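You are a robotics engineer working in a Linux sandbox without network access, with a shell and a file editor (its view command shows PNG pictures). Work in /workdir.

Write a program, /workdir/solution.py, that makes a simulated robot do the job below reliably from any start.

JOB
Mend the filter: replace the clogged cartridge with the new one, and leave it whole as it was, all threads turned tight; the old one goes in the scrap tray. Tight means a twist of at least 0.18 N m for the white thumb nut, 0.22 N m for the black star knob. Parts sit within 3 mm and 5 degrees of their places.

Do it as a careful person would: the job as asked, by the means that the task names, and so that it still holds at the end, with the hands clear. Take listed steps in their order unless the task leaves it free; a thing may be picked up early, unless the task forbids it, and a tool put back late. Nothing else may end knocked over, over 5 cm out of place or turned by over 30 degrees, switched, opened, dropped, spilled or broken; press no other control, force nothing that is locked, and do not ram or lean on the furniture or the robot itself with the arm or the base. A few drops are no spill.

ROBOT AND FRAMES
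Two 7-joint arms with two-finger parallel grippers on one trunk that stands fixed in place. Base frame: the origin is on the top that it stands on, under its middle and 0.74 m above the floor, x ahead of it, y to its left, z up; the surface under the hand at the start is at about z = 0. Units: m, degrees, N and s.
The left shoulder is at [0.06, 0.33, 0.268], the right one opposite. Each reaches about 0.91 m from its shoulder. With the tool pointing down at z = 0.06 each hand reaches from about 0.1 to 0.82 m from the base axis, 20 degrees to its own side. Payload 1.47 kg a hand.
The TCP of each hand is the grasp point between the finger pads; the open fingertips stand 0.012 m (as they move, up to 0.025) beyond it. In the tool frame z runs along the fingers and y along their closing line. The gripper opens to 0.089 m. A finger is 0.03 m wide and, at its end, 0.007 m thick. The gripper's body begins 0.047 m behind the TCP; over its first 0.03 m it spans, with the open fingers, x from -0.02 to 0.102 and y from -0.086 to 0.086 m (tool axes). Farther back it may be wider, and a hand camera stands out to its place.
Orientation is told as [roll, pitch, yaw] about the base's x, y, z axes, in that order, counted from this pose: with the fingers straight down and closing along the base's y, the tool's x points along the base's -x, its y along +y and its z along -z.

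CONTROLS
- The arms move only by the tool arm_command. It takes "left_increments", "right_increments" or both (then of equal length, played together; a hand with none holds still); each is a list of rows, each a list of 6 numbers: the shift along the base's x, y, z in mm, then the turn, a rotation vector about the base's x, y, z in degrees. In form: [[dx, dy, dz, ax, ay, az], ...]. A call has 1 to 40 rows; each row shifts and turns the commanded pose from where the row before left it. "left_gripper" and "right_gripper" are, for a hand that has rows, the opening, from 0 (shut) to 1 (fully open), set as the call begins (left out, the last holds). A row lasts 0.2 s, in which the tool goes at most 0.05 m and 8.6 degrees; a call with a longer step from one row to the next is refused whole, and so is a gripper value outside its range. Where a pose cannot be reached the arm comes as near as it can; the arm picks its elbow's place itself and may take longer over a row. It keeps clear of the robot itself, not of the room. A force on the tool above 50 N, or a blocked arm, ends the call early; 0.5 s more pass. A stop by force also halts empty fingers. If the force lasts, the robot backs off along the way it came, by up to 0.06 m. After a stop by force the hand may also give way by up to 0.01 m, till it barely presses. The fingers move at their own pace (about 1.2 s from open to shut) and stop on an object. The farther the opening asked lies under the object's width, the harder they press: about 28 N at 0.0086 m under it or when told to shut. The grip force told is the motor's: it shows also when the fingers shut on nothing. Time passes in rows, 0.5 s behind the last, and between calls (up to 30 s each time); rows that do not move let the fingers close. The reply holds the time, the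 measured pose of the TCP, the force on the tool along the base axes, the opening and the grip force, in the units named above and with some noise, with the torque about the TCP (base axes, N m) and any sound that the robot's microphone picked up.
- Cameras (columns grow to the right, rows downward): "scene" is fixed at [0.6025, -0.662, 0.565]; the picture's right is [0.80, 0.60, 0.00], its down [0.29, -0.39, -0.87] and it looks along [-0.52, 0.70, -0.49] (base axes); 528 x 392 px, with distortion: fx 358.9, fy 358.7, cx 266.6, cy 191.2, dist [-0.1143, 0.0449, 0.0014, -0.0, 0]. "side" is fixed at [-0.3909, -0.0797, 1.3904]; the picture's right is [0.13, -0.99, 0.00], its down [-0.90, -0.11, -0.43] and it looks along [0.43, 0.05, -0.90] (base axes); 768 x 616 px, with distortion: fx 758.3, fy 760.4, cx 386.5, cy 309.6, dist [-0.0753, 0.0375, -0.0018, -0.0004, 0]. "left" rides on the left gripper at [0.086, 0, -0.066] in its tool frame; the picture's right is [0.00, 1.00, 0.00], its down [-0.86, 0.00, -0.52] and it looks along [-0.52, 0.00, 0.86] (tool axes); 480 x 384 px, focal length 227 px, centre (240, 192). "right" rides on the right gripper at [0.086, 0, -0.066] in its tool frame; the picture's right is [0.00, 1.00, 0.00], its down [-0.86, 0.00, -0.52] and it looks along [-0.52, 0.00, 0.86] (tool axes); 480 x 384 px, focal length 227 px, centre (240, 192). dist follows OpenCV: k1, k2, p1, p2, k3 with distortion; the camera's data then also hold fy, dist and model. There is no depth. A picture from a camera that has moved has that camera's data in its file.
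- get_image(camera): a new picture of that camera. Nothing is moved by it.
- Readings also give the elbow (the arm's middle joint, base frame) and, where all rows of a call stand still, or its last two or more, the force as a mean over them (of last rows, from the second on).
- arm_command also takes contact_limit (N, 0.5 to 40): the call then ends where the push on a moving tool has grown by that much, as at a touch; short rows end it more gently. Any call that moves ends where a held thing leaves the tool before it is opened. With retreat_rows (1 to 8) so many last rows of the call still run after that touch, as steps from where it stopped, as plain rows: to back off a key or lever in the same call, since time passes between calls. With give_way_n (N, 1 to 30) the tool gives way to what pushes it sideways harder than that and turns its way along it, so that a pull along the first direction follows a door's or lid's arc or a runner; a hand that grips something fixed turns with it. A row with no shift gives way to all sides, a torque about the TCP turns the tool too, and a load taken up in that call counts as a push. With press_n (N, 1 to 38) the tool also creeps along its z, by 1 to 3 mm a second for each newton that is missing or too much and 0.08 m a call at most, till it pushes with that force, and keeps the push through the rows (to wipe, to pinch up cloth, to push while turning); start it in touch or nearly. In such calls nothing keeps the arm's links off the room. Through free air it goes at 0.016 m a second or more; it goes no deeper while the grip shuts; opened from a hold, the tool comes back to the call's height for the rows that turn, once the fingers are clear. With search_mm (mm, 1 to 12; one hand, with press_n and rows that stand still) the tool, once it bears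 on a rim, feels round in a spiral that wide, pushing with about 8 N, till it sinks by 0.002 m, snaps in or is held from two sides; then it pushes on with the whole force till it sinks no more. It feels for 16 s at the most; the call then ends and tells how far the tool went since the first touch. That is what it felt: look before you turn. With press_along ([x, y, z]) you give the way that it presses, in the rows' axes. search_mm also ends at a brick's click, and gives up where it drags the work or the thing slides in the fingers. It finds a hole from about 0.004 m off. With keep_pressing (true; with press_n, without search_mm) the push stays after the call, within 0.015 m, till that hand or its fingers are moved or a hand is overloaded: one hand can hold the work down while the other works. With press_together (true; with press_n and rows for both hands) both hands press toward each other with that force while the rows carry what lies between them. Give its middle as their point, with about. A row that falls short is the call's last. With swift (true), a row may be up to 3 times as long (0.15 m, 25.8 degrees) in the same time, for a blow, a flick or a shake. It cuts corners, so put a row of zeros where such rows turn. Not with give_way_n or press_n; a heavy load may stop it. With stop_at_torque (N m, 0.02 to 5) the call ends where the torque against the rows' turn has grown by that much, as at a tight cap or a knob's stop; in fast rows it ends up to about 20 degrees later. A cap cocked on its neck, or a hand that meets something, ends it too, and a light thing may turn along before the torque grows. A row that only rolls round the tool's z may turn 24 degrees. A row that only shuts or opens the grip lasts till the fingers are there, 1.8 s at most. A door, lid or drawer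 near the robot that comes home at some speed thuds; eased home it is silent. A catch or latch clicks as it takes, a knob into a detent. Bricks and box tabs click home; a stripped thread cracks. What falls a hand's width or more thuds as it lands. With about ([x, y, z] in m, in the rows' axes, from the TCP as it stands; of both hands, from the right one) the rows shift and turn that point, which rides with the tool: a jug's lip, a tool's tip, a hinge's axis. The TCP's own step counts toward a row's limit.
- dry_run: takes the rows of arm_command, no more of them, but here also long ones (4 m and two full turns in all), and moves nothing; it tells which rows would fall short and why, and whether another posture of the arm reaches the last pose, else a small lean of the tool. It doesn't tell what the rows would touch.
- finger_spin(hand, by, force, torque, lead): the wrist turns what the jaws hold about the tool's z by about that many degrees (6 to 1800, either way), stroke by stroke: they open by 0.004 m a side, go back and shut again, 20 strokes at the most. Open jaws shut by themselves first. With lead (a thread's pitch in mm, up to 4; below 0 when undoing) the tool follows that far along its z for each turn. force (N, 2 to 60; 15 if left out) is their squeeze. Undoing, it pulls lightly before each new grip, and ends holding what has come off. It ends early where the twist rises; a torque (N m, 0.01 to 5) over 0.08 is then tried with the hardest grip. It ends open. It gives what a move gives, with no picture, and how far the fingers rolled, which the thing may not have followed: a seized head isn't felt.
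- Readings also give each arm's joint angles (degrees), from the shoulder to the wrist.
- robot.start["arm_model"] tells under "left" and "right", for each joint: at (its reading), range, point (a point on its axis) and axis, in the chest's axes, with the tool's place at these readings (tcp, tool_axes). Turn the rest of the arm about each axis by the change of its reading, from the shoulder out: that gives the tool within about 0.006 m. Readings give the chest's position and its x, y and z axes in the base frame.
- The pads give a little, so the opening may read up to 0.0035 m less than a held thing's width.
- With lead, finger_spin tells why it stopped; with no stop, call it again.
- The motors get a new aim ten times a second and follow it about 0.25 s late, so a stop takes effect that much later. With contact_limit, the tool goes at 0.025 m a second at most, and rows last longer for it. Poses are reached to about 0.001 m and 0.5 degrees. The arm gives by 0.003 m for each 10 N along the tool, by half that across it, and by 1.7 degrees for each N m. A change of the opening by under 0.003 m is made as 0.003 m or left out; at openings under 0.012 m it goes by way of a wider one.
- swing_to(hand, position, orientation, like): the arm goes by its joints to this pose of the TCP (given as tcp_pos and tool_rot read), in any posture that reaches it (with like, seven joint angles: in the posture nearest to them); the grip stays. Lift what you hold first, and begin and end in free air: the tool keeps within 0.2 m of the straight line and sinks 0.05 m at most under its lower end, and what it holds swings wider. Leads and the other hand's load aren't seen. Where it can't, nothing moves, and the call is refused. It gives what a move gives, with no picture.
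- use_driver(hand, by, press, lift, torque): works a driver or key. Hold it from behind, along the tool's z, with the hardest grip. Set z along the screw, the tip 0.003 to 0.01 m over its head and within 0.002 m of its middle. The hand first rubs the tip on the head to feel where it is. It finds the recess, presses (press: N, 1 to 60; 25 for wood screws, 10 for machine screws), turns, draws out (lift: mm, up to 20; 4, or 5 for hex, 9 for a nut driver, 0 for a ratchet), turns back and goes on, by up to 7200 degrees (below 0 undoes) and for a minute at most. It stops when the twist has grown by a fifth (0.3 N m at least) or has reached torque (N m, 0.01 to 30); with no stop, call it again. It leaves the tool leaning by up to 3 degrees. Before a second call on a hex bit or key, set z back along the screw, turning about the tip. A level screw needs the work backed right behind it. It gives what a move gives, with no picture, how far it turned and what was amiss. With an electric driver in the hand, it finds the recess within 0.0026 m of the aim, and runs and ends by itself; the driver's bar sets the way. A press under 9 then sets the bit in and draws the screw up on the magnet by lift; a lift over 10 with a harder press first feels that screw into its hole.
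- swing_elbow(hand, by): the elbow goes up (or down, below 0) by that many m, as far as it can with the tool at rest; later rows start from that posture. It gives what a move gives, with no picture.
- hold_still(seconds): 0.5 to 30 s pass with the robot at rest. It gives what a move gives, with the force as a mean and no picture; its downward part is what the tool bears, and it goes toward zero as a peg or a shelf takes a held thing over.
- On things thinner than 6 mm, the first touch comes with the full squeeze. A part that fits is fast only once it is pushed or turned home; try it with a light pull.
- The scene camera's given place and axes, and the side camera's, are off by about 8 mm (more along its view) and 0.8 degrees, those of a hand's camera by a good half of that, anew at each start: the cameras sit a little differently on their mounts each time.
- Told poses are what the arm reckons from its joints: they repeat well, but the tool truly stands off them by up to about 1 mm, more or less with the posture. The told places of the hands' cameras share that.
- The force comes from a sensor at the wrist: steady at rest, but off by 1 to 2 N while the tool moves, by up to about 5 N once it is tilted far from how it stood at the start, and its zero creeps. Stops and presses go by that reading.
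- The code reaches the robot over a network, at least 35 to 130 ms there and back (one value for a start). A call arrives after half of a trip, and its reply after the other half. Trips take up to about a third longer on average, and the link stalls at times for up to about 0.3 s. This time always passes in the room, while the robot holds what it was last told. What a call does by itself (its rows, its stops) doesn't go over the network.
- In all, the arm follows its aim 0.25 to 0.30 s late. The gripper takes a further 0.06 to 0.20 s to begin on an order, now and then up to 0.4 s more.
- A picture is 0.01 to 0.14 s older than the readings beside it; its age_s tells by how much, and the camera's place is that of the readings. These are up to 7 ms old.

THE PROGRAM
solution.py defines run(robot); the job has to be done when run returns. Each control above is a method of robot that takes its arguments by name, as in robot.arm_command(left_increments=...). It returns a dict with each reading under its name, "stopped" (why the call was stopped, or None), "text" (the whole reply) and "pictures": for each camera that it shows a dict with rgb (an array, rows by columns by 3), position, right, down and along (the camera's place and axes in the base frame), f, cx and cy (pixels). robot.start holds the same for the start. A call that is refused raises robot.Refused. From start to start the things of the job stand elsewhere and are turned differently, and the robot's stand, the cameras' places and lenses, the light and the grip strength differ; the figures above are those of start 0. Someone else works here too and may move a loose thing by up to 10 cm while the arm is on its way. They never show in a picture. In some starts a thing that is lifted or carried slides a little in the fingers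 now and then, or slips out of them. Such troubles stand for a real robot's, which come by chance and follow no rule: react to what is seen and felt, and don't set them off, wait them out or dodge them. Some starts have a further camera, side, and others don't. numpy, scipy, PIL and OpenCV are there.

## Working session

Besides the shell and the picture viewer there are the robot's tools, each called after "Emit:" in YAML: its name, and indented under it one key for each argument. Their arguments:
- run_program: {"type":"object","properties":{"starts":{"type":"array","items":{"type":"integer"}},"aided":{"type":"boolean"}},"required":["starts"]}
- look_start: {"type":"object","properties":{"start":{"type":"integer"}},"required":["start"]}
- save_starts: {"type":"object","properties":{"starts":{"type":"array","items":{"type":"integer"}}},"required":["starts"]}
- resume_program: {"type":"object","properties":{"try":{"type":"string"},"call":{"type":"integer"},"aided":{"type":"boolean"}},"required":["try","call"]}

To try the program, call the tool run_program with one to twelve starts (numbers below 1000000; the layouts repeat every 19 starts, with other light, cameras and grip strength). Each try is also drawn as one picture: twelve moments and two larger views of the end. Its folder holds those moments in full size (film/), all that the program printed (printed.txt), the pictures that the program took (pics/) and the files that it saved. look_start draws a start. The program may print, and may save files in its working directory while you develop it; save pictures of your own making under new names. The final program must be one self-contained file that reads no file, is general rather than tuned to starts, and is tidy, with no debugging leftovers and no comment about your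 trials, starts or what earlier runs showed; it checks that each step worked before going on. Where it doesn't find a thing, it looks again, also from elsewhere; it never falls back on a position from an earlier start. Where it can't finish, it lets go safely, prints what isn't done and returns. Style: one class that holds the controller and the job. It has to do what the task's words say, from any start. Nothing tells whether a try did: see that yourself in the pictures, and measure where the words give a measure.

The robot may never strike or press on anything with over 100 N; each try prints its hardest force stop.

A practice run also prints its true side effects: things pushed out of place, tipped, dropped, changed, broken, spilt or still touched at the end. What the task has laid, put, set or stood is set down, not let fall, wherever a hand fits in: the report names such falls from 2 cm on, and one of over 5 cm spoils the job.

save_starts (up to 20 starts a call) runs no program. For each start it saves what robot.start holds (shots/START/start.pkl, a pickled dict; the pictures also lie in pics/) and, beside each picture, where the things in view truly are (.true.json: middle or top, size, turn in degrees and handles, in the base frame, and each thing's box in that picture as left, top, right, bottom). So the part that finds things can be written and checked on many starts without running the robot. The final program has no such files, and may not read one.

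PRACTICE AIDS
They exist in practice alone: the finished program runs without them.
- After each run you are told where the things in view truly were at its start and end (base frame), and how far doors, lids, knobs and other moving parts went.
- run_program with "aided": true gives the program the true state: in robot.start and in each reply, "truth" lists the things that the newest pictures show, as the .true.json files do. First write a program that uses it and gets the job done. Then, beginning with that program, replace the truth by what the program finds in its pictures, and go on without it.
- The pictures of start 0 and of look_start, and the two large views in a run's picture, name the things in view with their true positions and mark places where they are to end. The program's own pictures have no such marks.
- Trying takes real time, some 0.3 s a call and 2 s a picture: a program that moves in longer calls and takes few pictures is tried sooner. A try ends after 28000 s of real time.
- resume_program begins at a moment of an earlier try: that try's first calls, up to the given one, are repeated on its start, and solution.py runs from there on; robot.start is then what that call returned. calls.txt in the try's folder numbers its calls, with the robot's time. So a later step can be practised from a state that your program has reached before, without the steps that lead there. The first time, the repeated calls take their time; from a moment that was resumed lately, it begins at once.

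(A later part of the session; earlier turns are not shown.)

```bash
cd /workdir && wc -l dev/*.py && sed -n 1,420p dev/core.py
```

```text
    89 dev/aid.py
    71 dev/aid_old.py
    15 dev/b2.py
    37 dev/base.py
    18 dev/c1.py
    29 dev/c2.py
    10 dev/c3.py
    15 dev/c4.py
    37 dev/c5.py
    16 dev/c6.py
    24 dev/c7.py
     9 dev/c8.py
    13 dev/c9.py
  1087 dev/core.py
  1069 dev/core_b.py
   480 dev/core_old.py
     9 dev/crop.py
    27 dev/data.py
    30 dev/drop.py
    21 dev/e1.py
    14 dev/e2.py
    23 dev/kin.py
    12 dev/mont.py
    71 dev/plan_test.py
    26 dev/replay.py
     6 dev/survey_only.py
    11 dev/t1.py
    23 dev/t2.py
    37 dev/t3.py
    27 dev/t_bias.py
    20 dev/t_bias2.py
    18 dev/t_cal.py
    26 dev/t_exam.py
    19 dev/t_leaf.py
    12 dev/t_lie.py
    31 dev/t_q.py
     9 dev/t_spots.py
     6 dev/t_stuck.py
    34 dev/t_tab.py
    17 dev/t_top.py
    12 dev/t_wood.py
    11 dev/t_x.py
   190 dev/vis.py
  3761 total
"""Mend the wine filter: knob, bell and nut off, swap the cartridge, everything back on, tight."""
from collections import namedtuple

import cv2
import numpy as np
from scipy.spatial import ConvexHull
from scipy.spatial.transform import Rotation

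HANDS = ("left", "right")
DOWN = np.diag([-1.0, 1.0, -1.0])  # the tool's axes at roll = pitch = yaw = 0
UP = np.array([0.0, 0.0, 1.0])
STILL = [0.0] * 6
CAMERA, CAMERA_AXIS = np.array([0.086, 0, -0.066]), np.array([-0.52, 0, 0.855])  # tool frame
FULL_OPENING = 0.0888
LEANS = np.arange(-66.0, 56, 11)  # of the tool, at which a part may be grasped and set down
PLAY = 0.026  # how much wider than a part the fingers open
ROD_TIP = 0.160
TRAVEL_HEIGHT = 0.2  # over all loose things, wherever they may have been put meanwhile
TRAY_FLOOR = 0.004
LEAFLET = (0.42, 0.15, 0.265)  # width, depth and height of its sloping board
ATTEMPTS = 12
FAIR_FIT, GOOD_FIT = 0.22, 0.28  # shares of an outline that a picture has to bear out

# seat: height of the foot on the filter; grip, width: height and width of the grasp on an upright
# part; lean: of the tool, so that the palm clears the rod; catch: how far over its seat a part meets
# its thread; handle, span: height and width of the grasp on a fallen part; tilts: how it can rest.
Part = namedtuple("Part", "radius height seat grip width lean catch torque handle span tilts")
Grasp = namedtuple("Grasp", "cost position axes handle width")
CARTRIDGE = Part(0.028, 0.060, 0.034, 0.044, 0.055, 33, 0.0, 0.0, 0.030, 0.055, (0, 90))
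PARTS = {
    "knob": Part(0.019, 0.028, 0.147, 0.033, 0.037, 0, 0.006, 0.40, 0.021, 0.037, (0, 58, 90, 180)),
    "bell": Part(0.043, 0.113, 0.034, 0.120, 0.032, 0, 0.0, 0.0, 0.110, 0.032, (0, 90)),
    "nut": Part(0.020, 0.020, 0.094, 0.0325, 0.027, 0, 0.006, 0.32, 0.008, 0.039, (0, 110, 180)),
    "old cartridge": CARTRIDGE,
    "new cartridge": CARTRIDGE,
}

WOOD, DULL, WHITE, BLACK, BLUE, PINK, YELLOW, GLASS, ANY = range(9)
# Cylinders (bottom, top, radius, colour) that make up each thing; flat ones are holes.
SHAPES = {
    "filter": [(0.0045, 0.0422, 0.05, BLUE), (0.0422, 0.0422, 0.045, BLUE)],
    "knob": [(0, 0.02, 0.011, BLACK), (0.0146, 0.0266, 0.0177, BLACK)],
    "bell": [(0, 0.008, 0.043, GLASS), (0.006, 0.085, 0.042, GLASS), (0.093, 0.113, 0.016, BLUE),
             (0.113, 0.113, 0.003, ANY)],
    "nut": [(0, 0.004, 0.02, WHITE), (0.002, 0.02, 0.014, WHITE), (0, 0, 0.005, ANY), (0.02, 0.02, 0.005, ANY)],
    **{name: [(0, 0.005, 0.028, caps), (0.003, 0.057, 0.027, pleats), (0.055, 0.06, 0.028, caps),
              (0, 0, 0.0142, ANY), (0.06, 0.06, 0.0142, ANY)]
       for name, caps, pleats in (("old cartridge", PINK, ANY), ("new cartridge", WHITE, DULL))},
}
# Level rings (radius, height, colour) by which a thing is first spotted: one list for each way it rests.
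MARKS = {
    "filter": [[(0.047, 0.03, BLUE), (0.011, 0.135, BLUE), (0.011, 0.168, BLACK), (0.12, 0, WOOD)]],
    "tray": [[(0.025, 0.01, YELLOW), (0.055, 0.015, YELLOW), (0.1, 0.015, WOOD)]],
    "knob": [[(0.004, 0.016, BLACK), (0.011, 0.016, BLACK), (0.035, 0.016, WOOD)]],
    "bell": [[(0.004, z, BLUE), (0.011, z, BLUE)] for z in (0.103, 0.043)],
    "nut": [[(0.009, 0.012, WHITE), (0.013, 0.01, WHITE), (0.034, 0.012, WOOD)]],
    "old cartridge": [[(0.01, 0.03, PINK), (0.021, 0.04, PINK)]],
    "new cartridge": [[(0.018, 0.03, DULL), (0.02, 0.05, WHITE), (0.05, 0.05, WOOD), (0.06, 0.01, WOOD)]],
}

# Balls (x, y, z, radius) that fill the hand behind its fingers, in the tool frame.
HAND_BALLS = [(0, 0, -0.075, 0.03), (0, 0.025, -0.1, 0.035), (0, -0.025, -0.1, 0.035),
              (0.084, 0, -0.068, 0.024), (0.06, 0, -0.11, 0.022), (0, 0, -0.14, 0.048),
              (0, 0, -0.18, 0.05), (0, 0, -0.225, 0.055), (0, 0, -0.27, 0.055)]
# Capsules (end, end, radius) of the robot's stand.
STAND = [((0, 0, 0), (0, 0, 0.02), 0.055), ((-0.09, 0, 0.072), (0.05, 0, 0.072), 0.032),
         ((-0.01, 0, 0.09), (-0.07, 0, 0.33), 0.03), ((-0.07, 0, 0.33), (-0.15, 0, 0.78), 0.08),
         ((0.06, 0.33, 0), (0.06, 0.33, 0.25), 0.055), ((0.06, -0.33, 0), (0.06, -0.33, 0.25), 0.055)]
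# Upright cylinders (radius, height) around the things that the arm does not move.
BOUNDS = {"filter": [(0.085, 0.008), (0.075, 0.028), (0.05, 0.042), (0.006, ROD_TIP)], "tray": [(0.088, 0.03)]}
# Points of the table to look at when something is missing.
SWEEP = [(0.25, 0.15, 0), (0.25, -0.15, 0), (0.45, 0.3, 0), (0.3, -0.45, 0), (0.05, 0.1, 0), (0.5, 0, 0)]


class FilterMender:
    def __init__(self, robot):
        self.robot = robot
        self.now = dict(robot.start)
        self.hand = "left"
        self.home = [self.tcp(hand)[:2] for hand in HANDS] + [np.array([0.06, y]) for y in (0.33, -0.33)]
        self.places = {}  # foot of each thing whose place is known
        self.spines = {name: UP for name in PARTS}  # axis of each part, from its foot to its top
        self.last_seen = {}
        self.leaflet = None  # x, y, yaw
        self.overview = []  # pictures of the whole table
        self.evidence = {hand: [] for hand in HANDS}  # equations for calibrate()
        self.mount_error = {hand: np.zeros(6) for hand in HANDS}
        self.held = None
        self.offset = self.spine = None  # foot and axis of the held part in the tool frame
        self.put_down = set()  # parts that last left the fingers as they should
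        self.setbacks = 0
        self.failures = []  # hand, TCP and tool axes of poses that were tried in vain
        self.dice = np.random.default_rng(0)

    # ---------------------------------------------------------------- readings and plain moves

    def call(self, control, **arguments):
        try:
            reply = getattr(self.robot, control)(**arguments)
        except self.robot.Refused as refusal:
            raise RuntimeError(f"{control} was refused: {refusal}") from refusal
        self.now.update(reply)
        if self.held and self.read("opening") < min(PARTS[self.held].width, PARTS[self.held].height) - 0.011:
            name, self.held = self.held, None
            self.last_seen[name] = self.tcp() * [1, 1, 0]
            raise RuntimeError(f"the {name} slipped out of the fingers")
        return reply

    def read(self, what, hand=None):
        return np.array(self.now[f"{hand or self.hand}_{what}"], float)

    def tcp(self, hand=None):
        return self.read("tcp_pos", hand)

    def axes(self, hand=None):
        return Rotation.from_euler("xyz", self.read("tool_rot", hand), degrees=True).as_matrix() @ DOWN

    @staticmethod
    def facing(yaw, lean=0):
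        """Tool axes for a yaw (or many), with the camera's side lowered by lean."""
        angles = np.stack(np.broadcast_arrays(0.0, -lean, yaw), -1)
        return Rotation.from_euler("xyz", angles, degrees=True).as_matrix() @ DOWN

    @staticmethod
    def fingertip(opening):
        return 0.025 - 0.013 * (opening / FULL_OPENING) ** 3

    def rows(self, rows, **options):
        return self.call("arm_command", **{f"{self.hand}_increments": rows}, **options)["stopped"]

    def follow(self, positions, axes, **options):
        """Go through tool poses at a gentle, even pace; tells why the move was stopped, if it was."""
        positions, axes = np.vstack([self.tcp(), positions]), np.concatenate([[self.axes()], axes])
        turns = Rotation.from_matrix(axes[1:] @ axes[:-1].transpose(0, 2, 1)).as_rotvec(degrees=True)
        rows = []
        for step in np.hstack([np.diff(positions, axis=0) * 1000, turns]):
            count = int(max(np.linalg.norm(step[:3]) / 20, np.linalg.norm(step[3:]) / 7)) + 1
            rows += [(step / count).tolist()] * count
        for first in range(0, len(rows), 40):
            stopped = self.rows(rows[first:first + 40], **options)
            if stopped:
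                return stopped
        return None

    def move(self, position, axes=None, **options):
        return self.follow([position], [self.axes() if axes is None else axes], **options)

    def settle(self, position, axes):
        for _ in range(3):
            if np.linalg.norm(self.tcp() - position) > 0.0004:
                self.move(position, axes)

    def set_opening(self, opening):
        self.rows([STILL], **{f"{self.hand}_gripper": float(min(1.0, opening / FULL_OPENING))})

    # ---------------------------------------------------------------- kinematics and clearance

    def forward(self, hand, joints):
        """TCP, tool axes, joint points and joint axes for each row of joint angles."""
        model, chest = self.robot.start["arm_model"][hand], np.array(self.robot.start["chest position"])
        joints = np.atleast_2d(joints)
        turn, shift = np.tile(np.eye(3), (len(joints), 1, 1)), np.zeros((len(joints), 3))
        points, axes = [], []
        for i in range(7):
            point, axis = np.array(model["point"][i]) + chest, np.array(model["axis"][i])
            points.append(turn @ point + shift)
            axes.append(turn @ axis)
            step = Rotation.from_rotvec(np.outer(joints[:, i] - model["at"][i], axis), degrees=True).as_matrix()
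            shift = shift + np.einsum("nij,nj->ni", turn, point - step @ point)
            turn = turn @ step
        return (turn @ (model["tcp"] + chest) + shift, turn @ np.array(model["tool_axes"]).T,
                np.stack(points, 1), np.stack(axes, 1))

    def inverse(self, hand, positions, axes):
        """Elbow-up joint angles for tool poses, and the degrees left to the nearest joint limit."""
        positions, axes = np.atleast_2d(positions), np.reshape(axes, (-1, 3, 3))
        side = 1 if hand == "right" else -1
        wrist = positions - 0.25 * axes[:, :, 2] - [0.06, -0.33 * side, 0]
        bearing = np.degrees(np.arctan2(wrist[:, 1], wrist[:, 0]))
        yaw = np.degrees(np.arctan2(-axes[:, 0, 1], axes[:, 1, 1]))
        joints = np.tile([0.0, -10, 0, 120, 0, 70, 0], (len(wrist), 1))
        joints[:, 0], joints[:, 6] = side * bearing, side * (bearing - yaw) - 180
        for _ in range(25):
            tcp, reached, points, spins = self.forward(hand, joints)
            error = np.hstack([positions - tcp,
                               0.2 * Rotation.from_matrix(axes @ reached.transpose(0, 2, 1)).as_rotvec()])
            jacobian = np.concatenate([np.cross(spins, tcp[:, None] - points), 0.2 * spins], 2)
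            jacobian[:, 2] = 0
            gram = jacobian.transpose(0, 2, 1) @ jacobian + 1e-5 * np.eye(6)
            step = (jacobian @ np.linalg.solve(gram, error[..., None]))[..., 0]
            joints += np.degrees(step) * np.minimum(1, 0.4 / (np.abs(step).max(1, keepdims=True) + 1e-9))
        joints[:, 6] = (joints[:, 6] + 180) % 360 - 180
        low, high = np.array([[-150, -70, -90, 10, -100, 12, -175], [150, 100, 90, 181, 100, 170, 175]])
        room = np.minimum(joints - low, high - joints).min(1)
        return joints, np.where(np.linalg.norm(error, axis=1) < 3e-4, room, -90)

    def balls(self, hand, joints, opening, load=()):
        """Centres and radii of balls that fill the fingers, the load, the hand and the arm."""
        tcp, axes, points, _ = self.forward(hand, joints)
        fingers = [(0, side * (opening / 2 + out), z, radius) for side in (-1, 1)
                   for out, z, radius in ((0.002, 0.004, 0.014), (0.008, -0.026, 0.018), (0.018, -0.06, 0.024))]
        tool = np.array(fingers + list(load) + HAND_BALLS)
        shoulder, elbow, wrist = points[:, 1], points[:, 3], points[:, 5]
        arm = [wrist + (elbow - wrist) * t for t in (0, 0.25, 0.5, 0.75, 1)]
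        arm += [shoulder + (elbow - shoulder) * t for t in (0.5, 0)]
        centres = np.concatenate([tcp[:, None] + tool[:, :3] @ axes.transpose(0, 2, 1), np.stack(arm, 1)], 1)
        return centres, np.r_[tool[:, 3], 0.08, 0.08, 0.08, 0.09, 0.10, 0.10, 0.10]

    def gap_to_things(self, points, skip=None):
        """Distance of points from the stand and from all on the table, but for what stands at skip."""
        gap = np.full(points.shape[:-1], 1.0)
        for a, b, radius in STAND:
            line = np.subtract(b, a)
            along = np.clip((points - a) @ line / (line @ line), 0, 1)
            gap = np.minimum(gap, np.linalg.norm(points - a - along[..., None] * line, axis=-1) - radius)
        for name, foot in self.places.items():
            if skip is None or np.linalg.norm(foot[:2] - skip[:2]) > (0.06 if name == "tray" else 0.015):
                spine = self.spines.get(name, UP)
                along = (points - foot) @ spine
                out = np.linalg.norm(points - foot - along[..., None] * spine, axis=-1)
                for radius, height in BOUNDS.get(name) or [PARTS[name][:2]]:
                    beyond = np.maximum(along - height, -along)
                    gap = np.minimum(gap, np.hypot((out - radius).clip(0), beyond.clip(0)))
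        if self.leaflet is not None:
            width, depth, height = LEAFLET
            turn = Rotation.from_euler("z", self.leaflet[2], degrees=True).as_matrix()
            x, y, z = np.moveaxis((points - [*self.leaflet[:2], 0]) @ turn, -1, 0)
            face = (z * depth - (y + depth / 2) * height) / np.hypot(depth, height)
            profile = np.max([face, z - height, np.abs(y - 0.022) - depth / 2 - 0.022], 0)
            gap = np.minimum(gap, np.hypot(profile.clip(0), (np.abs(x) - width / 2).clip(0)))
        return gap

    def clearance(self, hand, joints, opening, load=(), skip=None):
        """Least gap of the arm to things and to the robot itself, and how far it leaves the work area."""
        centres, radii = self.balls(hand, joints, opening, load)
        things = self.gap_to_things(centres[:, :-2], skip) - radii[:-2]
        table = (centres[..., 2] - radii)[:, 6 + len(load):]
        other = HANDS[1 - HANDS.index(hand)]
        others, other_radii = self.balls(other, self.read("joint angles", other), FULL_OPENING)
        apart = np.linalg.norm(centres[:, :, None] - others[0], axis=-1) - radii[:, None] - other_radii - 0.035
        own = np.linalg.norm(centres[:, :-7, None] - centres[:, None, -2:], axis=-1) - radii[:-7, None] - radii[-2:]
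        sides = ConvexHull(self.home + [foot[:2] for foot in self.places.values()]).equations
        outside = ((centres[..., :2] @ sides[:, :2].T + sides[:, 2]).max(2) + radii).max(1)
        return np.minimum(things.min(1), table.min(1)), np.minimum(apart.min((1, 2)), own.min((1, 2))), outside

    def load(self):
        if not self.held:
            return []
        part = PARTS[self.held]
        return [(*(self.offset + self.spine * part.height * share), part.radius * 1.15) for share in (0.2, 0.6)]

    # ---------------------------------------------------------------- planning

    def least_gap(self):
        """The balls are generous, so after setbacks they may overlap a thing a little."""
        return max(0.003 - 0.005 * self.setbacks, -0.017)

    def rate(self, hand, positions, axes, opening, rise=0.0, skip=None):
        """Cost of tool poses and of a lift from them: infinite where out of reach or blocked."""
        lifts = np.linspace(0, np.maximum(rise, TRAVEL_HEIGHT - positions[:, 2]), 3)
        joints, room = self.inverse(hand, (positions + lifts[..., None] * UP).reshape(-1, 3), np.tile(axes, (3, 1, 1)))
        gap, apart, outside = self.clearance(hand, joints, opening, skip=skip)
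        cost = ((0.05 - gap).clip(0) / 0.01 + ((0.06 - apart).clip(0) / 0.02) ** 2 + (20 - room).clip(0) / 8
                + (outside - 0.16).clip(0) / 0.025 + np.abs(joints[:, [4, 6]]) @ [1 / 100, 1 / 150])
        cost += (0.003 - gap).clip(0) / 0.001
        cost = np.where((room > 2) & (gap > self.least_gap()) & (apart > 0.003), cost, np.inf).reshape(3, -1).max(0)
        for failed_hand, position, failed_axes in self.failures:
            near = np.linalg.norm((positions - position)[:, :2], axis=1) < 0.06
            cost += (failed_hand == hand) * near * (2 + 6 * (axes[:, :, 0] @ failed_axes[:, 0]).clip(0) ** 4)
        return cost

    def best_yaw(self, hand, name, foot, offset=None, lean=None, rise=0.08):
        """Cost and tool axes of the best way to hold a part with its foot at a place."""
        part = PARTS[name]
        axes = self.facing(np.arange(-180.0, 180, 10), part.lean if lean is None else lean)
        positions = foot - axes @ (self.usual_offset(part) if offset is None else offset)
        cost = self.rate(hand, positions, axes, part.span + PLAY, rise, foot)
        return cost.min(), axes[cost.argmin()]

    @staticmethod
    def usual_offset(part):
        lean = np.radians(part.lean)
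        return np.array([part.grip * np.sin(lean), 0, part.grip * np.cos(lean) + 0.008 * (part.lean > 0)])

    @staticmethod
    def extent(name, cosine):
        """How far a part reaches from its foot in a direction that has this cosine with its axis."""
        sine = np.sqrt(np.clip(1 - np.square(cosine), 0, 1))
        return np.max([z * cosine + radius * sine for *ends, radius, _ in SHAPES[name] for z in ends], 0)

    def resting(self, name, point, spine):
        """Foot and axis of a part over a point of the table, in the way of resting that is nearest to spine."""
        tilt = min(np.radians(PARTS[name].tilts), key=lambda tilt: abs(np.arccos(np.clip(spine[2], -1, 1)) - tilt))
        bearing = np.arctan2(spine[1], spine[0])
        spine = np.array([np.sin(tilt) * np.cos(bearing), np.sin(tilt) * np.sin(bearing), np.cos(tilt)])
        return np.r_[point[:2], self.extent(name, -spine[2])], spine

    def righting(self, name, spines, handle):
        """Cost of setting a part down at each of LEANS, if its axis lies along spines in the tool frame.

        It is least where the part comes to stand, and more where it has to be taken up once again.
        """
        tilts = np.array(PARTS[name].tilts)
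        off = np.abs(np.degrees(np.arccos((spines @ self.facing(0.0, LEANS)[:, 2].T).clip(-1, 1)))[..., None] - tilts)
        steady = np.where(tilts, 10, 0.55 * np.degrees(np.arctan2(SHAPES[name][0][2], PARTS[name].height / 2)))
        cost = (off / 8 + (off - steady).clip(0) + np.where(tilts, 10 + tilts / 7, 0)).min(-1)
        return np.where((LEANS < 35) | (handle > 0.1), cost + (np.abs(LEANS) - 45).clip(0) / 6, np.inf)

    def best_grasp(self, hand, name, foot, spine):
        """The best way to grasp a part as it rests; a fallen one so that it can be stood up."""
        part = PARTS[name]
        if spine[2] > 0.999:
            cost, axes = self.best_yaw(hand, name, foot, rise=self.rise(foot))
            return Grasp(cost, foot - axes @ self.usual_offset(part), axes, part.handle, part.width)
        ways = [(part.handle, part.span, np.arange(0, 360, 20 if spine[2] < -0.9 else 180)),
                (part.height / 2, 2 * part.radius, [0, 180]), (part.height / 2, part.height, [90, 270])]
        grasps = []
        for handle, width, turns in ways:
            if width < FULL_OPENING:
                turn, lean, roll = (values.ravel() for values in np.meshgrid(turns, LEANS, [0, -35, 35]))
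                axes = self.facing(np.degrees(np.arctan2(spine[1], spine[0])) + turn, lean)
                axes = Rotation.from_rotvec(np.outer(roll, spine), degrees=True).as_matrix() @ axes
                opening, tip = min(max(width, part.span) + PLAY, FULL_OPENING), self.fingertip(width)
                positions = foot + spine * handle - axes[:, :, 2] * (tip - 0.009)
                lowest = positions[:, 2] + tip * axes[:, 2, 2] - np.abs(axes[:, 2, :2]) @ [0.015, opening / 2 + 0.007]
                raised = (0.003 - lowest).clip(0)
                positions[:, 2] += raised
                cost = self.rate(hand, positions, axes, opening, 0.08, foot) + np.abs(roll) / 25 + 3 * len(grasps)
                cost += self.righting(name, spine @ axes, handle).min(1) + raised / 0.002
                palm = ((foot - positions) * axes[:, :, 2]).sum(1) - self.extent(name, -axes[:, :, 2] @ spine)
                cost[(palm < -0.04) | (raised > 0.008)] = np.inf
                best = cost.argmin()
                grasps.append(Grasp(cost[best], positions[best], axes[best], handle, width))
        return min(grasps, key=lambda grasp: grasp.cost)

    def plan(self, position, axes):
        """Joint postures that lead to a pose: directly, or over a height, or by way of the middle."""
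        hand, begin = self.hand, self.read("joint angles")
        here, opening = self.tcp(), float(self.read("opening"))
        heights = [TRAVEL_HEIGHT, 0.26, 0.32, 0.4, 0.5, 0.0]
        if np.linalg.norm((position - here)[:2]) < 0.03 and np.trace(axes @ self.axes().T) > 2.8:
            heights.insert(0, 0.0)
        best, best_gap = None, self.least_gap() - 0.008
        for detour in (False, True):
            for height in heights:
                stops = [([*p[:2], height], a) for p, a in ((here, self.axes()), (position, axes))
                         if p[2] < height - 0.01]
                if detour:
                    stops.insert(int(here[2] < height - 0.01), ([0.3, 0.0, max(height, 0.3)], self.facing(180.0)))
                stops.append((position, axes))
                joints, room = self.inverse(hand, [p for p, _ in stops], [a for _, a in stops])
                if room.min() < 0:
                    continue
                route = [begin]
                for goal in joints:
                    hops = int(np.max(np.abs(goal - route[-1]) / [50, 40, 60, 50, 60, 60, 120])) + 1
                    route += list(np.linspace(route[-1], goal, hops + 1)[1:])
                path = np.concatenate([np.linspace(a, b, 14) for a, b in zip(route, route[1:])])
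                gap = np.minimum(*self.clearance(hand, path, opening, self.load())[:2])
                if self.forward(hand, path)[0][:, 2].min() < min(here[2], position[2]) - 0.015:
                    continue
                if gap.min() >= min(0.03, gap[0], gap[-1]) - 0.003:
                    return route
                if gap.min() > best_gap:
                    best, best_gap = route, gap.min()
        if best is None:
            raise RuntimeError("there is no free way for the arm")
        return best

    def travel(self, position, axes):
        """Swing the empty hand to a pose; with a part in the fingers, go the same way slowly."""
        self.failures.append((self.hand, position, axes))
        route = self.plan(np.asarray(position), axes)
        if self.held:
            route = np.concatenate([np.linspace(a, b, int(np.abs(b - a).max() / 6) + 2)[1:]
                                    for a, b in zip(route, route[1:])])
        else:
            route = route[1:]
        positions, turns = self.forward(self.hand, route)[:2]
        positions[-1], turns[-1] = position, axes
        if self.held:
            stopped = self.follow(positions, turns) or self.move(position, axes)
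        else:
            for joints, tcp, turn in zip(route, positions, turns):
                angles = Rotation.from_matrix(turn @ DOWN).as_euler("xyz", degrees=True)
                stopped = self.call("swing_to", hand=self.hand, position=tcp.tolist(),
                                    orientation=angles.tolist(), like=joints.tolist())["stopped"]
                if stopped:
                    break
        if stopped or np.linalg.norm(self.tcp() - position) > 0.01:
            raise RuntimeError(f"the arm did not get there: {stopped}")
        self.failures.pop()

    def rest(self):
        """Stand the arm up in front of its shoulder, out of the other's way."""
        side = 1.0 if self.hand == "left" else -1.0
        self.travel([0.29, 0.31 * side, 0.62], self.facing(90 * side))

    def use(self, hand):
        if hand != self.hand:
            self.rest()
            self.hand = hand
            self.calibrate()

    def free_spot(self):
        """Foot and tool axes to set the held part down, as upright as can be, on bare table near the filter."""
        name, middle = self.held, self.places["filter"]
        part = PARTS[name]
        grid = np.mgrid[-0.3:0.301:0.025, -0.3:0.301:0.025, 0:1].reshape(3, -1).T + middle
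        away = np.linalg.norm(grid - middle, axis=1)
        gap = np.min([self.gap_to_things(grid + z * UP) for z in (0.0, part.height)], 0) - part.radius
        cost = away / 0.05 + (0.09 - gap).clip(0) / 0.012
        for other in ("new cartridge", "tray"):
            if other in self.places:
                cost += (0.2 - np.linalg.norm(grid - self.places[other], axis=1)).clip(0) / 0.02
        rings = grid[:, None] + np.vstack([self.ring(part.radius / 2), self.ring(part.radius + 0.03, 12)])
        bare = np.max([self.share([view], rings, WOOD) for view in self.overview], 0) > 0.7
        cost[(gap < 0.035) | (away > 0.3) | ~bare] = np.inf
        leaning, usual = self.righting(name, self.spine, -self.offset @ self.spine), self.is_held_as_usual()
        best = (np.inf, None, None)
```

```bash
cd /workdir && sed -n 420,800p dev/core.py
```

```text
        best = (np.inf, None, None)
        for i in np.argsort(cost)[:120:1 if usual else 5]:
            for k in np.argsort(leaning)[:1 if usual else 4]:
                if cost[i] + leaning[k] + 2 < best[0]:
                    foot = grid[i] + self.extent(name, -self.facing(0.0, LEANS[k])[2] @ self.spine) * UP
                    effort, axes = self.best_yaw(self.hand, name, foot, self.offset, LEANS[k], 0.14)
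                    effort += cost[i] + leaning[k]
                    if effort < best[0] and not usual:
                        effort += self.best_grasp(self.hand, name, *self.resting(name, foot, axes @ self.spine)).cost
                    best = min(best, (effort, foot, axes), key=lambda choice: choice[0])
        if best[1] is None:
            raise RuntimeError(f"there is no free place for the {name}")
        return best[1:]

    # ---------------------------------------------------------------- pictures

    @staticmethod
    def ramp(values, zero, one):
        return np.clip((values - zero) / (one - zero), 0, 1)

    def look(self, camera=None):
        camera = camera or self.hand
        return self.develop(self.call("get_image", camera=camera)["pictures"][camera], camera)

    def look_from_afar(self):
        return [self.look(camera) for camera in self.robot.start["pictures"] if camera not in HANDS]

    def develop(self, picture, camera):
        """Add maps of colours, judged against the table's wood, and of what the fingers leave in sight."""
        mix = np.array([[1, 0, -1], [-0.5, 1, -0.5], [0.3, 0.5, 0.2]], np.float32)
        rgb = cv2.GaussianBlur(picture["rgb"].astype(np.float32), (0, 0), 0.7) + 4
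        tones = np.log(rgb) @ mix.T
        lit = tones[::3, ::3].reshape(-1, 3)
        wood = np.array([0.47, 0.08, 0])
        for spread in (0.13, 0.1, 0.07, 0.07):
            weight = np.exp(-(((lit - wood) * [1, 3, 0] / spread) ** 2).sum(1)) * (abs(lit[:, 2] - 4.5) < 0.9) + 1e-9
            wood = weight @ lit / weight.sum()
        warm, green, bright = np.moveaxis(tones - wood.astype(np.float32), -1, 0)
        ramp = self.ramp
        grey = ramp(warm, -0.06, -0.18) * ramp(warm, -0.75, -0.55) * ramp(abs(green + 0.04), 0.18, 0.1)
        colours = {
            WOOD: ramp(abs(warm), 0.19, 0.11) * ramp(abs(green), 0.07, 0.04) * ramp(bright, -1.6, -1.1),
            DULL: ramp(warm, -0.03, -0.12) * ramp(warm, -0.75, -0.55) * ramp(abs(green + 0.04), 0.18, 0.1),
            WHITE: grey * ramp(bright, -1.4, -0.7),
            BLACK: np.maximum(grey * ramp(bright, 0.2, -0.4), ramp(bright, -1.2, -1.7) * ramp(warm, -0.9, -0.65)),
            BLUE: ramp(warm, -0.45, -0.7),
            PINK: ramp(green, -0.12, -0.24),
            YELLOW: ramp(warm, 0.2, 0.5) * ramp(green, 0.03, 0.15),
            GLASS: ramp(warm, -0.03, -0.12),
            ANY: np.ones_like(warm),
        }
        light = cv2.GaussianBlur(rgb[..., 1], (0, 0), 12)[..., None] + 10
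        view = dict(picture, camera=camera, colours=np.dstack([colours[i] for i in range(ANY + 1)]),
                    shades=rgb @ mix.T * np.float32([1.5, 2, 1]) / light, seen=np.zeros(warm.shape, np.uint8),
                    told=(np.array(picture["position"]), np.array([picture[k] for k in ("right", "down", "along")])))
        view["seen"][1:-1, 1:-1] = 1
        if camera in HANDS:
            opening = self.read("opening", camera)
            tip = self.fingertip(opening) + 0.002
            profile = ((-0.003, tip), (0.011, tip), (0.034, -0.035), (0.04, -0.06), (-0.003, -0.05))
            bodies = [np.array([(x, side * (opening / 2 + out), z) for x in (-0.02, 0.02) for out, z in profile])
                      for side in (-1, 1)]
            if self.held:
                part = PARTS[self.held]
                rim = self.offset + self.ring(part.radius + 0.004) @ self.axes(camera)
                bodies.append(np.vstack([rim, rim + self.spine * part.height]))
            for body in bodies:
                pixels = self.project(view, self.tcp(camera) + body @ self.axes(camera).T)
                cv2.fillConvexPoly(view["seen"], cv2.convexHull(pixels.astype(np.int32)), 0)
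            view["seen"][-24:] = 0
        return view

    def eye(self, view):
        """Place and axes of a picture's camera, corrected for how it sits on its mount."""
        position, frame = view["told"]
        error = self.mount_error.get(view["camera"], np.zeros(6))
        return position + error[:3] @ frame, Rotation.from_rotvec(error[3:]).as_matrix().T @ frame

    def project(self, view, points):
        position, frame = self.eye(view)
        local = (points - position) @ frame.T
        flat = local[..., :2] / local[..., 2:].clip(1e-3)
        if "dist" in view:
            square = (flat ** 2).sum(-1, keepdims=True).clip(0, 4)
            flat = flat * (1 + square * (view["dist"][0] + square * view["dist"][1]))
        return (flat * view["f"] + [view["cx"] - 0.5, view["cy"] - 0.5]).clip(-3000, 3000).astype(np.float32)

    @staticmethod
    def sample(view, pixels, colour):
        """How well pixels show a colour, and whether they are in sight."""
        height, width = view["seen"].shape
        columns, rows = np.moveaxis(np.rint(pixels).clip(0, [width - 1, height - 1]).astype(int), -1, 0)
        return view["colours"][rows, columns, colour], view["seen"][rows, columns]

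    @staticmethod
    def contrast(view, inner, outer):
        inside, outside = (cv2.remap(view["shades"], pixels, None, cv2.INTER_LINEAR) for pixels in (inner, outer))
        step = np.linalg.norm(inside - outside, axis=-1)
        return step / (step + 0.3)

    def share(self, views, points, colour):
        """How well the pictures show a colour at each group of points; little where few see it."""
        hit, total = np.zeros(len(points)), 0.3 * points.shape[-2]
        for view in views:
            fits, seen = self.sample(view, self.project(view, points), colour)
            hit, total = hit + (fits * seen).sum(-1), total + seen.sum(-1)
        return hit / total

    @staticmethod
    def ring(radius, count=8):
        angles = np.arange(count) * 2 * np.pi / count
        return radius * np.c_[np.cos(angles), np.sin(angles), 0 * angles]

    def spots(self, views, name, around, reach):
        """The likeliest points for a thing, with how well its marks show there, the best first."""
        step = max(0.004, reach / 70)
        grid = np.mgrid[-reach:reach:step, -reach:reach:step, 0:1].reshape(3, -1).T + [*around[:2], 0]
        points, scores = [], []
        for marks in MARKS[name]:
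            shares = [self.share(views, grid[:, None] + self.ring(radius) + z * UP, colour) + 0.05
                      for radius, z, colour in marks]
            points.append(grid + marks[0][1] * UP)
            taken = self.gap_to_things(points[-1], self.places.get(name)) < 0.003
            scores.append(np.prod(shares, 0) ** (1 / len(marks)) * np.where(taken, 0.6, 1))
        points, scores, found = np.vstack(points), np.concatenate(scores), []
        for _ in range(3):
            best = scores.argmax()
            near = np.linalg.norm(points - points[best], axis=1) < 0.05
            weight = (scores * near - 0.85 * scores[best]).clip(0)
            found.append((weight @ points / weight.sum(), scores[best]))
            scores = np.where(near, 1e-3, scores)
        return found

    def outline(self, shape, eye):
        """Points, outward normals, lengths and colours of the edges that a shape shows to an eye at (x, 0, z)."""
        edges = []
        for bottom, top, radius, colour in shape:
            rim = self.ring(radius, int(radius * 900) + 14)
            pieces = [(rim + z * UP, np.cross(UP, rim) * 2 * np.pi / len(rim)) for z in {bottom, top}]
            if eye[0] > radius and top > bottom:
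                count = int((top - bottom) * 250) + 1
                heights = np.outer(bottom + (np.arange(count) + 0.5) / count * (top - bottom), UP)
                for angle in np.arccos(radius / eye[0]) * np.array([-1, 1]):
                    pieces.append((heights + [radius * np.cos(angle), radius * np.sin(angle), 0],
                                   np.tile(UP * (top - bottom) / count, (count, 1))))
            points, steps = map(np.concatenate, zip(*pieces))
            rays = (eye - points) / np.linalg.norm(eye - points, axis=1, keepdims=True)
            normals = np.cross(steps, rays)
            lengths = np.linalg.norm(normals, axis=1) + 1e-9
            normals *= (np.sign(((points - UP * (bottom + top) / 2) * normals).sum(1)) / lengths)[:, None]
            depths = np.geomspace(0.001, 0.1, 14)
            if colour == BLACK:  # black on black shows no edge
                depths = np.r_[depths, -depths]
            x, y, z = np.moveaxis(points[:, None] + rays[:, None] * depths[:, None], -1, 0)
            hidden = np.any([(z > low) & (z < high) & (np.hypot(x, y) < r - 1e-4) for low, high, r, kind in shape
                             if kind != GLASS or colour == GLASS], (0, 2))
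            lengths *= 0.25 if colour == GLASS else 1
            edges.append([values[~hidden] for values in (points, normals, lengths, np.full(len(points), colour))])
        return [np.concatenate(values) for values in zip(*edges)]

    def agreement(self, views, name, feet, spines, blur):
        """For poses close to the first: the length of outline that the pictures bear out, and its share."""
        hit, total = np.zeros(len(feet)), 0
        for view in views:
            sight = self.eye(view)[0] - feet
            high = (sight * spines).sum(1, keepdims=True)
            away = np.linalg.norm(sight - high * spines, axis=1, keepdims=True)
            out = (sight - high * spines) / away
            frames = np.stack([out, np.cross(spines, out), spines], 1)
            points, normals, lengths, colours = self.outline(SHAPES[name], np.array([away[0, 0], 0, high[0, 0]]))
            pixel = np.linalg.norm(sight[0] - spines[0] * SHAPES[name][-1][1]) / view["f"]
            width = max(blur, pixel)
            within, inner, outer = (self.project(view, feet[:, None] + (points + normals * step) @ frames)
                                    for step in (-width - 3 * pixel, -width, width))
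            fits, seen = self.sample(view, within, colours)
            weights = seen[0] * self.sample(view, outer[0], ANY)[1] * lengths / pixel
            hit += (self.contrast(view, inner, outer) * (0.25 + 0.75 * fits)) @ weights
            total += weights.sum()
        return hit - 0.15 * total, hit / (total + 20)

    def fit(self, views, name, foot, spine=UP, spread=(0.004, 0.004, 0), rounds=10):
        """Fit a thing's outline to the pictures by drawing ever closer guesses: score, quality, foot, spine.

        The thing is shifted by about spread, and turned about the vertical.
        """
        reach = SHAPES[name][-1][1] - 0.01
        mean, scatter = np.r_[foot + spine * reach, 0], np.diag(np.r_[spread, max(spread) * 30] ** 2)
        for turn in range(rounds):
            guesses = self.dice.multivariate_normal(mean, scatter, 120)
            guesses[0] = mean
            spines = Rotation.from_euler("z", guesses[:, 3:]).apply(spine)
            feet = guesses[:, :3] - spines * reach
            blur = np.clip(0.6 * max(spread) * 0.75 ** turn, 0.0015 * (name == "knob"), 0.004)  # a star is not round
            score, quality = self.agreement(views, name, feet, spines, blur)
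            best = np.argsort(-score)[:12]
            steps = guesses[best] - mean
            scatter = 0.25 * scatter + 0.75 * steps.T @ steps / len(best)
            mean = guesses[best].mean(0)
        spine = Rotation.from_euler("z", mean[3]).apply(spine)
        return score[best].mean(), quality[best].mean(), mean[:3] - spine * reach, spine

    def leaflet_scores(self, poses, margin):
        """How well the overview shows the rim of the leaflet's board at poses (x, y, yaw)."""
        width, depth, height = LEAFLET
        across, slope = np.array([width, 0, 0]), np.array([0, depth, height])
        turns = Rotation.from_euler("z", poses[:, 2:], degrees=True).as_matrix().transpose(0, 2, 1)
        steps, ones = np.linspace(-0.8, 0.8, 6), np.ones(6)
        u, v = np.r_[steps, steps, ones, -ones], np.r_[-ones, ones, steps, steps]

        def rim(grow):
            points = np.outer(u, across) * (0.5 + grow / width) + np.outer(v, slope) * (0.5 + grow / np.hypot(*slope[1:]))
            return (poses * [1, 1, 0] + height / 2 * UP)[:, None] + points @ turns

        inside, outside, hit, total = rim(-margin), rim(margin), 1, 4
        normals = np.cross(across, slope) @ turns
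        for view in self.overview:
            inner, outer = self.project(view, inside), self.project(view, outside)
            (white, seen), (wood, seen_too) = self.sample(view, inner, WHITE), self.sample(view, outer, WOOD)
            edge = white * np.maximum(wood, self.contrast(view, inner, outer) * (v > -1))
            seen = seen * seen_too * (((view["position"] - inside[:, 0]) * normals).sum(1, keepdims=True) > 0.01)
            hit = hit + (seen * edge).reshape(-1, 4, 6).sum(-1)
            total = total + seen.reshape(-1, 4, 6).sum(-1)
        return (hit / total).prod(1) ** 0.25 * (1 - self.share(self.overview, rim(-0.04), WOOD)) ** 3

    def find_leaflet(self):
        poses = np.mgrid[-0.35:0.72:0.04, -0.56:0.57:0.04, -180:180:10].reshape(3, -1).T
        for margin in (0.035, 0.022, 0.014, 0.008):
            scores = self.leaflet_scores(poses, max(margin, 0.016))
            best = poses[np.argsort(-scores)[:60]]
            steps = np.mgrid[-1:2, -1:2, -1:2].reshape(3, -1).T * [0.45, 0.45, 100] * margin
            poses = (best[:, None] + steps).reshape(-1, 3)
        return best[0], scores.max()

    # ---------------------------------------------------------------- finding things

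    def best_view(self, hand, point, distance, lean, earlier=()):
        """Cost, TCP and tool axes for a clear look at a point, from another side than earlier pictures."""
        axes = self.facing(np.arange(-180.0, 180, 15), lean)
        positions = point - axes @ (CAMERA + distance * CAMERA_AXIS)
        cost = self.rate(hand, positions, axes, FULL_OPENING)
        sight = point - np.linspace(0.04, distance, 12)[:, None, None] * (axes @ CAMERA_AXIS)
        cost += (0.03 - self.gap_to_things(sight, np.asarray(point)).min(0)).clip(0) / 0.004
        for view in earlier:
            cost += 8 * (axes[:, :, 1] @ view["told"][1][0]).clip(0) ** 2
        best = cost.argmin()
        return cost[best], positions[best], axes[best]

    def look_at(self, point, distance, leans):
        """Pictures of a point from as many sides as there are leans, as far as the hand gets there."""
        views = []
        if self.read("opening") < FULL_OPENING - 0.003:
            self.set_opening(FULL_OPENING)
        for lean in leans:
            for farther, steeper in ((1.0, 0), (1.25, 10), (1.6, 25)):
                cost, position, axes = self.best_view(self.hand, point, distance * farther,
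                                                      max(lean - steeper, min(lean, 0)), views)
                if cost < 20:
                    self.travel(position, axes)
                    views.append(self.look())
                    break
        return views

    def use_nearer_hand(self, point, distance):
        self.use(min(HANDS, key=lambda hand: self.best_view(hand, point, distance, 0)[0] + 5 * (hand != self.hand)))

    def calibrate(self, equation=None):
        """Least squares for the error of the camera's mount and the rod's place as this arm reckons it."""
        equations = self.evidence[self.hand]
        if equation is not None:
            equations.append(equation)
        if equations:
            weights = 1 / np.r_[[0.004] * 3, [np.radians(0.45)] * 3, 0.05, 0.05]
            prior = np.c_[np.diag(weights), weights * np.r_[np.zeros(6), self.places["filter"][:2]]]
            system = np.vstack([prior, *equations])
            solution = np.linalg.lstsq(system[:, :-1], system[:, -1], rcond=None)[0]
            self.mount_error[self.hand] = solution[:6]
            shift = np.r_[solution[6:], 0] - self.places["filter"]
            for name in [*self.on_filter(), "filter"]:
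                self.places[name] = self.places[name] + shift

    def sight(self, view, name, spread):
        """Learn from a picture of the filter's base or of a part at a known place; tells whether it shows."""
        _, quality, foot, _ = self.fit([view], name, self.places[name], spread=[spread] * 3, rounds=14)
        if quality < (FAIR_FIT if name == "filter" else GOOD_FIT):
            return False
        reach = (SHAPES[name][-1][1] - 0.01) * UP
        (position, frame), (told_position, told_frame) = self.eye(view), view["told"]
        seen = frame @ (foot + reach - position)
        along = np.outer(seen, seen) / (seen @ seen)
        weights = ((np.eye(3) - along) / 0.0006 + along / 0.006) * min(1, quality / 0.5) ** 2
        on_rod = self.is_on_rod(name)
        known = told_frame @ (self.places[name] * (UP if on_rod else 1) + reach - told_position) - seen
        self.calibrate(weights @ np.c_[np.eye(3), np.cross(np.eye(3), seen).T, -told_frame[:, :2] * on_rod, known])
        return True

    def get_bearings(self):
        """Look at the filter from three sides, to learn where this hand's camera sits and the rod stands."""
        top = [name for name in self.on_filter()[-1:] if name != "nut"]
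        views = self.look_at(self.on_rod(0.12), 0.24, (0, -10, 5))
        for spread in (0.008, 0.003):
            self.evidence[self.hand], seen = [], 0
            for view in views:
                seen += any([self.sight(view, name, spread) for name in top + ["filter"]])
        if seen < 2:
            self.evidence[self.hand], self.mount_error[self.hand] = [], np.zeros(6)
        return seen >= 2

    def survey(self):
        """Find the leaflet, the filter, the tray and the new cartridge."""
        self.overview = self.look_from_afar() + [self.look(hand) for hand in HANDS]
        for count, point in enumerate(SWEEP):
            self.use("left" if point[1] > 0 else "right")
            self.overview += self.look_at(np.array(point), 0.55, (-25, -20))
            if count == 0:
                continue
            self.leaflet, sure = self.find_leaflet()
            self.places, found = {}, {}
            for name in ("tray", "filter", "new cartridge"):
                spot, found[name] = self.spots(self.overview, name, (0.22, 0), 0.5)[0]
                self.places[name] = spot * [1, 1, 0]
            self.places.update({name: self.on_rod(part.seat) for name, part in PARTS.items() if name not in found})
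            if found["tray"] > 0.6 and found["filter"] > 0.3 and (sure > 0.5 or count >= 3):
                self.use(self.better_hand("old cartridge", "tray", 0))
                if self.get_bearings():
                    return
        raise RuntimeError("the filter and the tray are not both to be seen")

    def locate(self, name, views, reach):
        """Correct a part's place by close pictures, or forget it if the last does not show it within reach."""
        foot, spine = self.places[name], self.spines[name]
        spread = (0.0005, 0.0005, reach / 3) if self.is_on_rod(name) else (reach / 3, reach / 3, 0)
        _, quality, found, spine = self.fit(views[-1:], name, foot, spine, spread)
        if quality < FAIR_FIT or np.linalg.norm(found - foot) > reach:
            self.forget(name)
            raise RuntimeError(f"the {name} is not where it should be")
        if len(views) > 1:
            _, _, found, spine = self.fit(views, name, found, spine, spread)
        self.places[name], self.spines[name] = found, spine

    def forget(self, name):
        self.last_seen[name] = self.places.pop(name) * [1, 1, 0]

    def examine(self, name, spot):
        """Look closely at a spot on the table and try every way in which a part could rest there."""
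        part = PARTS[name]
        self.use_nearer_hand(spot, 0.22)
        views = self.look_at(spot, 0.22, (0, 25, 25))
        spot = self.spots(views, name, spot, 0.04)[0][0]
        fits = []
        for tilt in np.radians(part.tilts):
            for bearing in np.radians(np.arange(0, 360, 30 if 0 < tilt < np.pi else 360)):
                spine = np.array([np.sin(tilt) * np.cos(bearing), np.sin(tilt) * np.sin(bearing), np.cos(tilt)])
                guess = self.resting(name, spot - spine * min(part.handle, part.height - 0.01), spine)
                fits.append(self.fit(views, name, *guess, (0.006, 0.006, 0.002), 5))
        fits.sort(key=lambda fit: -fit[0])
        return max((self.fit(views, name, foot, spine, (0.003, 0.003, 0.002), 12) for _, _, foot, spine in fits[:5]),
                   key=lambda fit: fit[0])

    def examine_rod(self, name):
        """Look closely at the filter and try a part at every height of the rod."""
        views = self.look_at(self.on_rod(0.12), 0.22, (0, 10))
        return max((self.fit(views, name, self.on_rod(height), spread=(0.001, 0.001, 0.003))
                    for height in np.arange(PARTS[name].seat, ROD_TIP + 0.005, 0.006)), key=lambda fit: fit[0])

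    def search(self, name):
        """Find a part again: on the rod, near where it was last, or anywhere on the table."""
        part, last = PARTS[name], self.last_seen[name]
        if self.from_rod(last) < 0.08:
            _, quality, foot, _ = self.examine_rod(name)
            if quality > GOOD_FIT and self.from_rod(foot) < 0.005 and foot[2] > part.seat - 0.003:
                self.places[name], self.spines[name] = self.on_rod(foot[2]), UP
                return
        tried = []
        for point, distance in [(last, 0.35)] + [(np.array(point), 0.5) for point in [last, *SWEEP]]:
            self.use_nearer_hand(point, distance)
            views = self.look_at(point, distance, (-10, -10))
            for spot, sure in self.spots(views, name, point, distance):
                if sure < 0.4 or self.from_rod(spot) < 0.06 or any(np.linalg.norm(spot - old) < 0.025 for old in tried):
                    continue
                tried.append(spot)
                _, quality, foot, spine = self.examine(name, spot)
```

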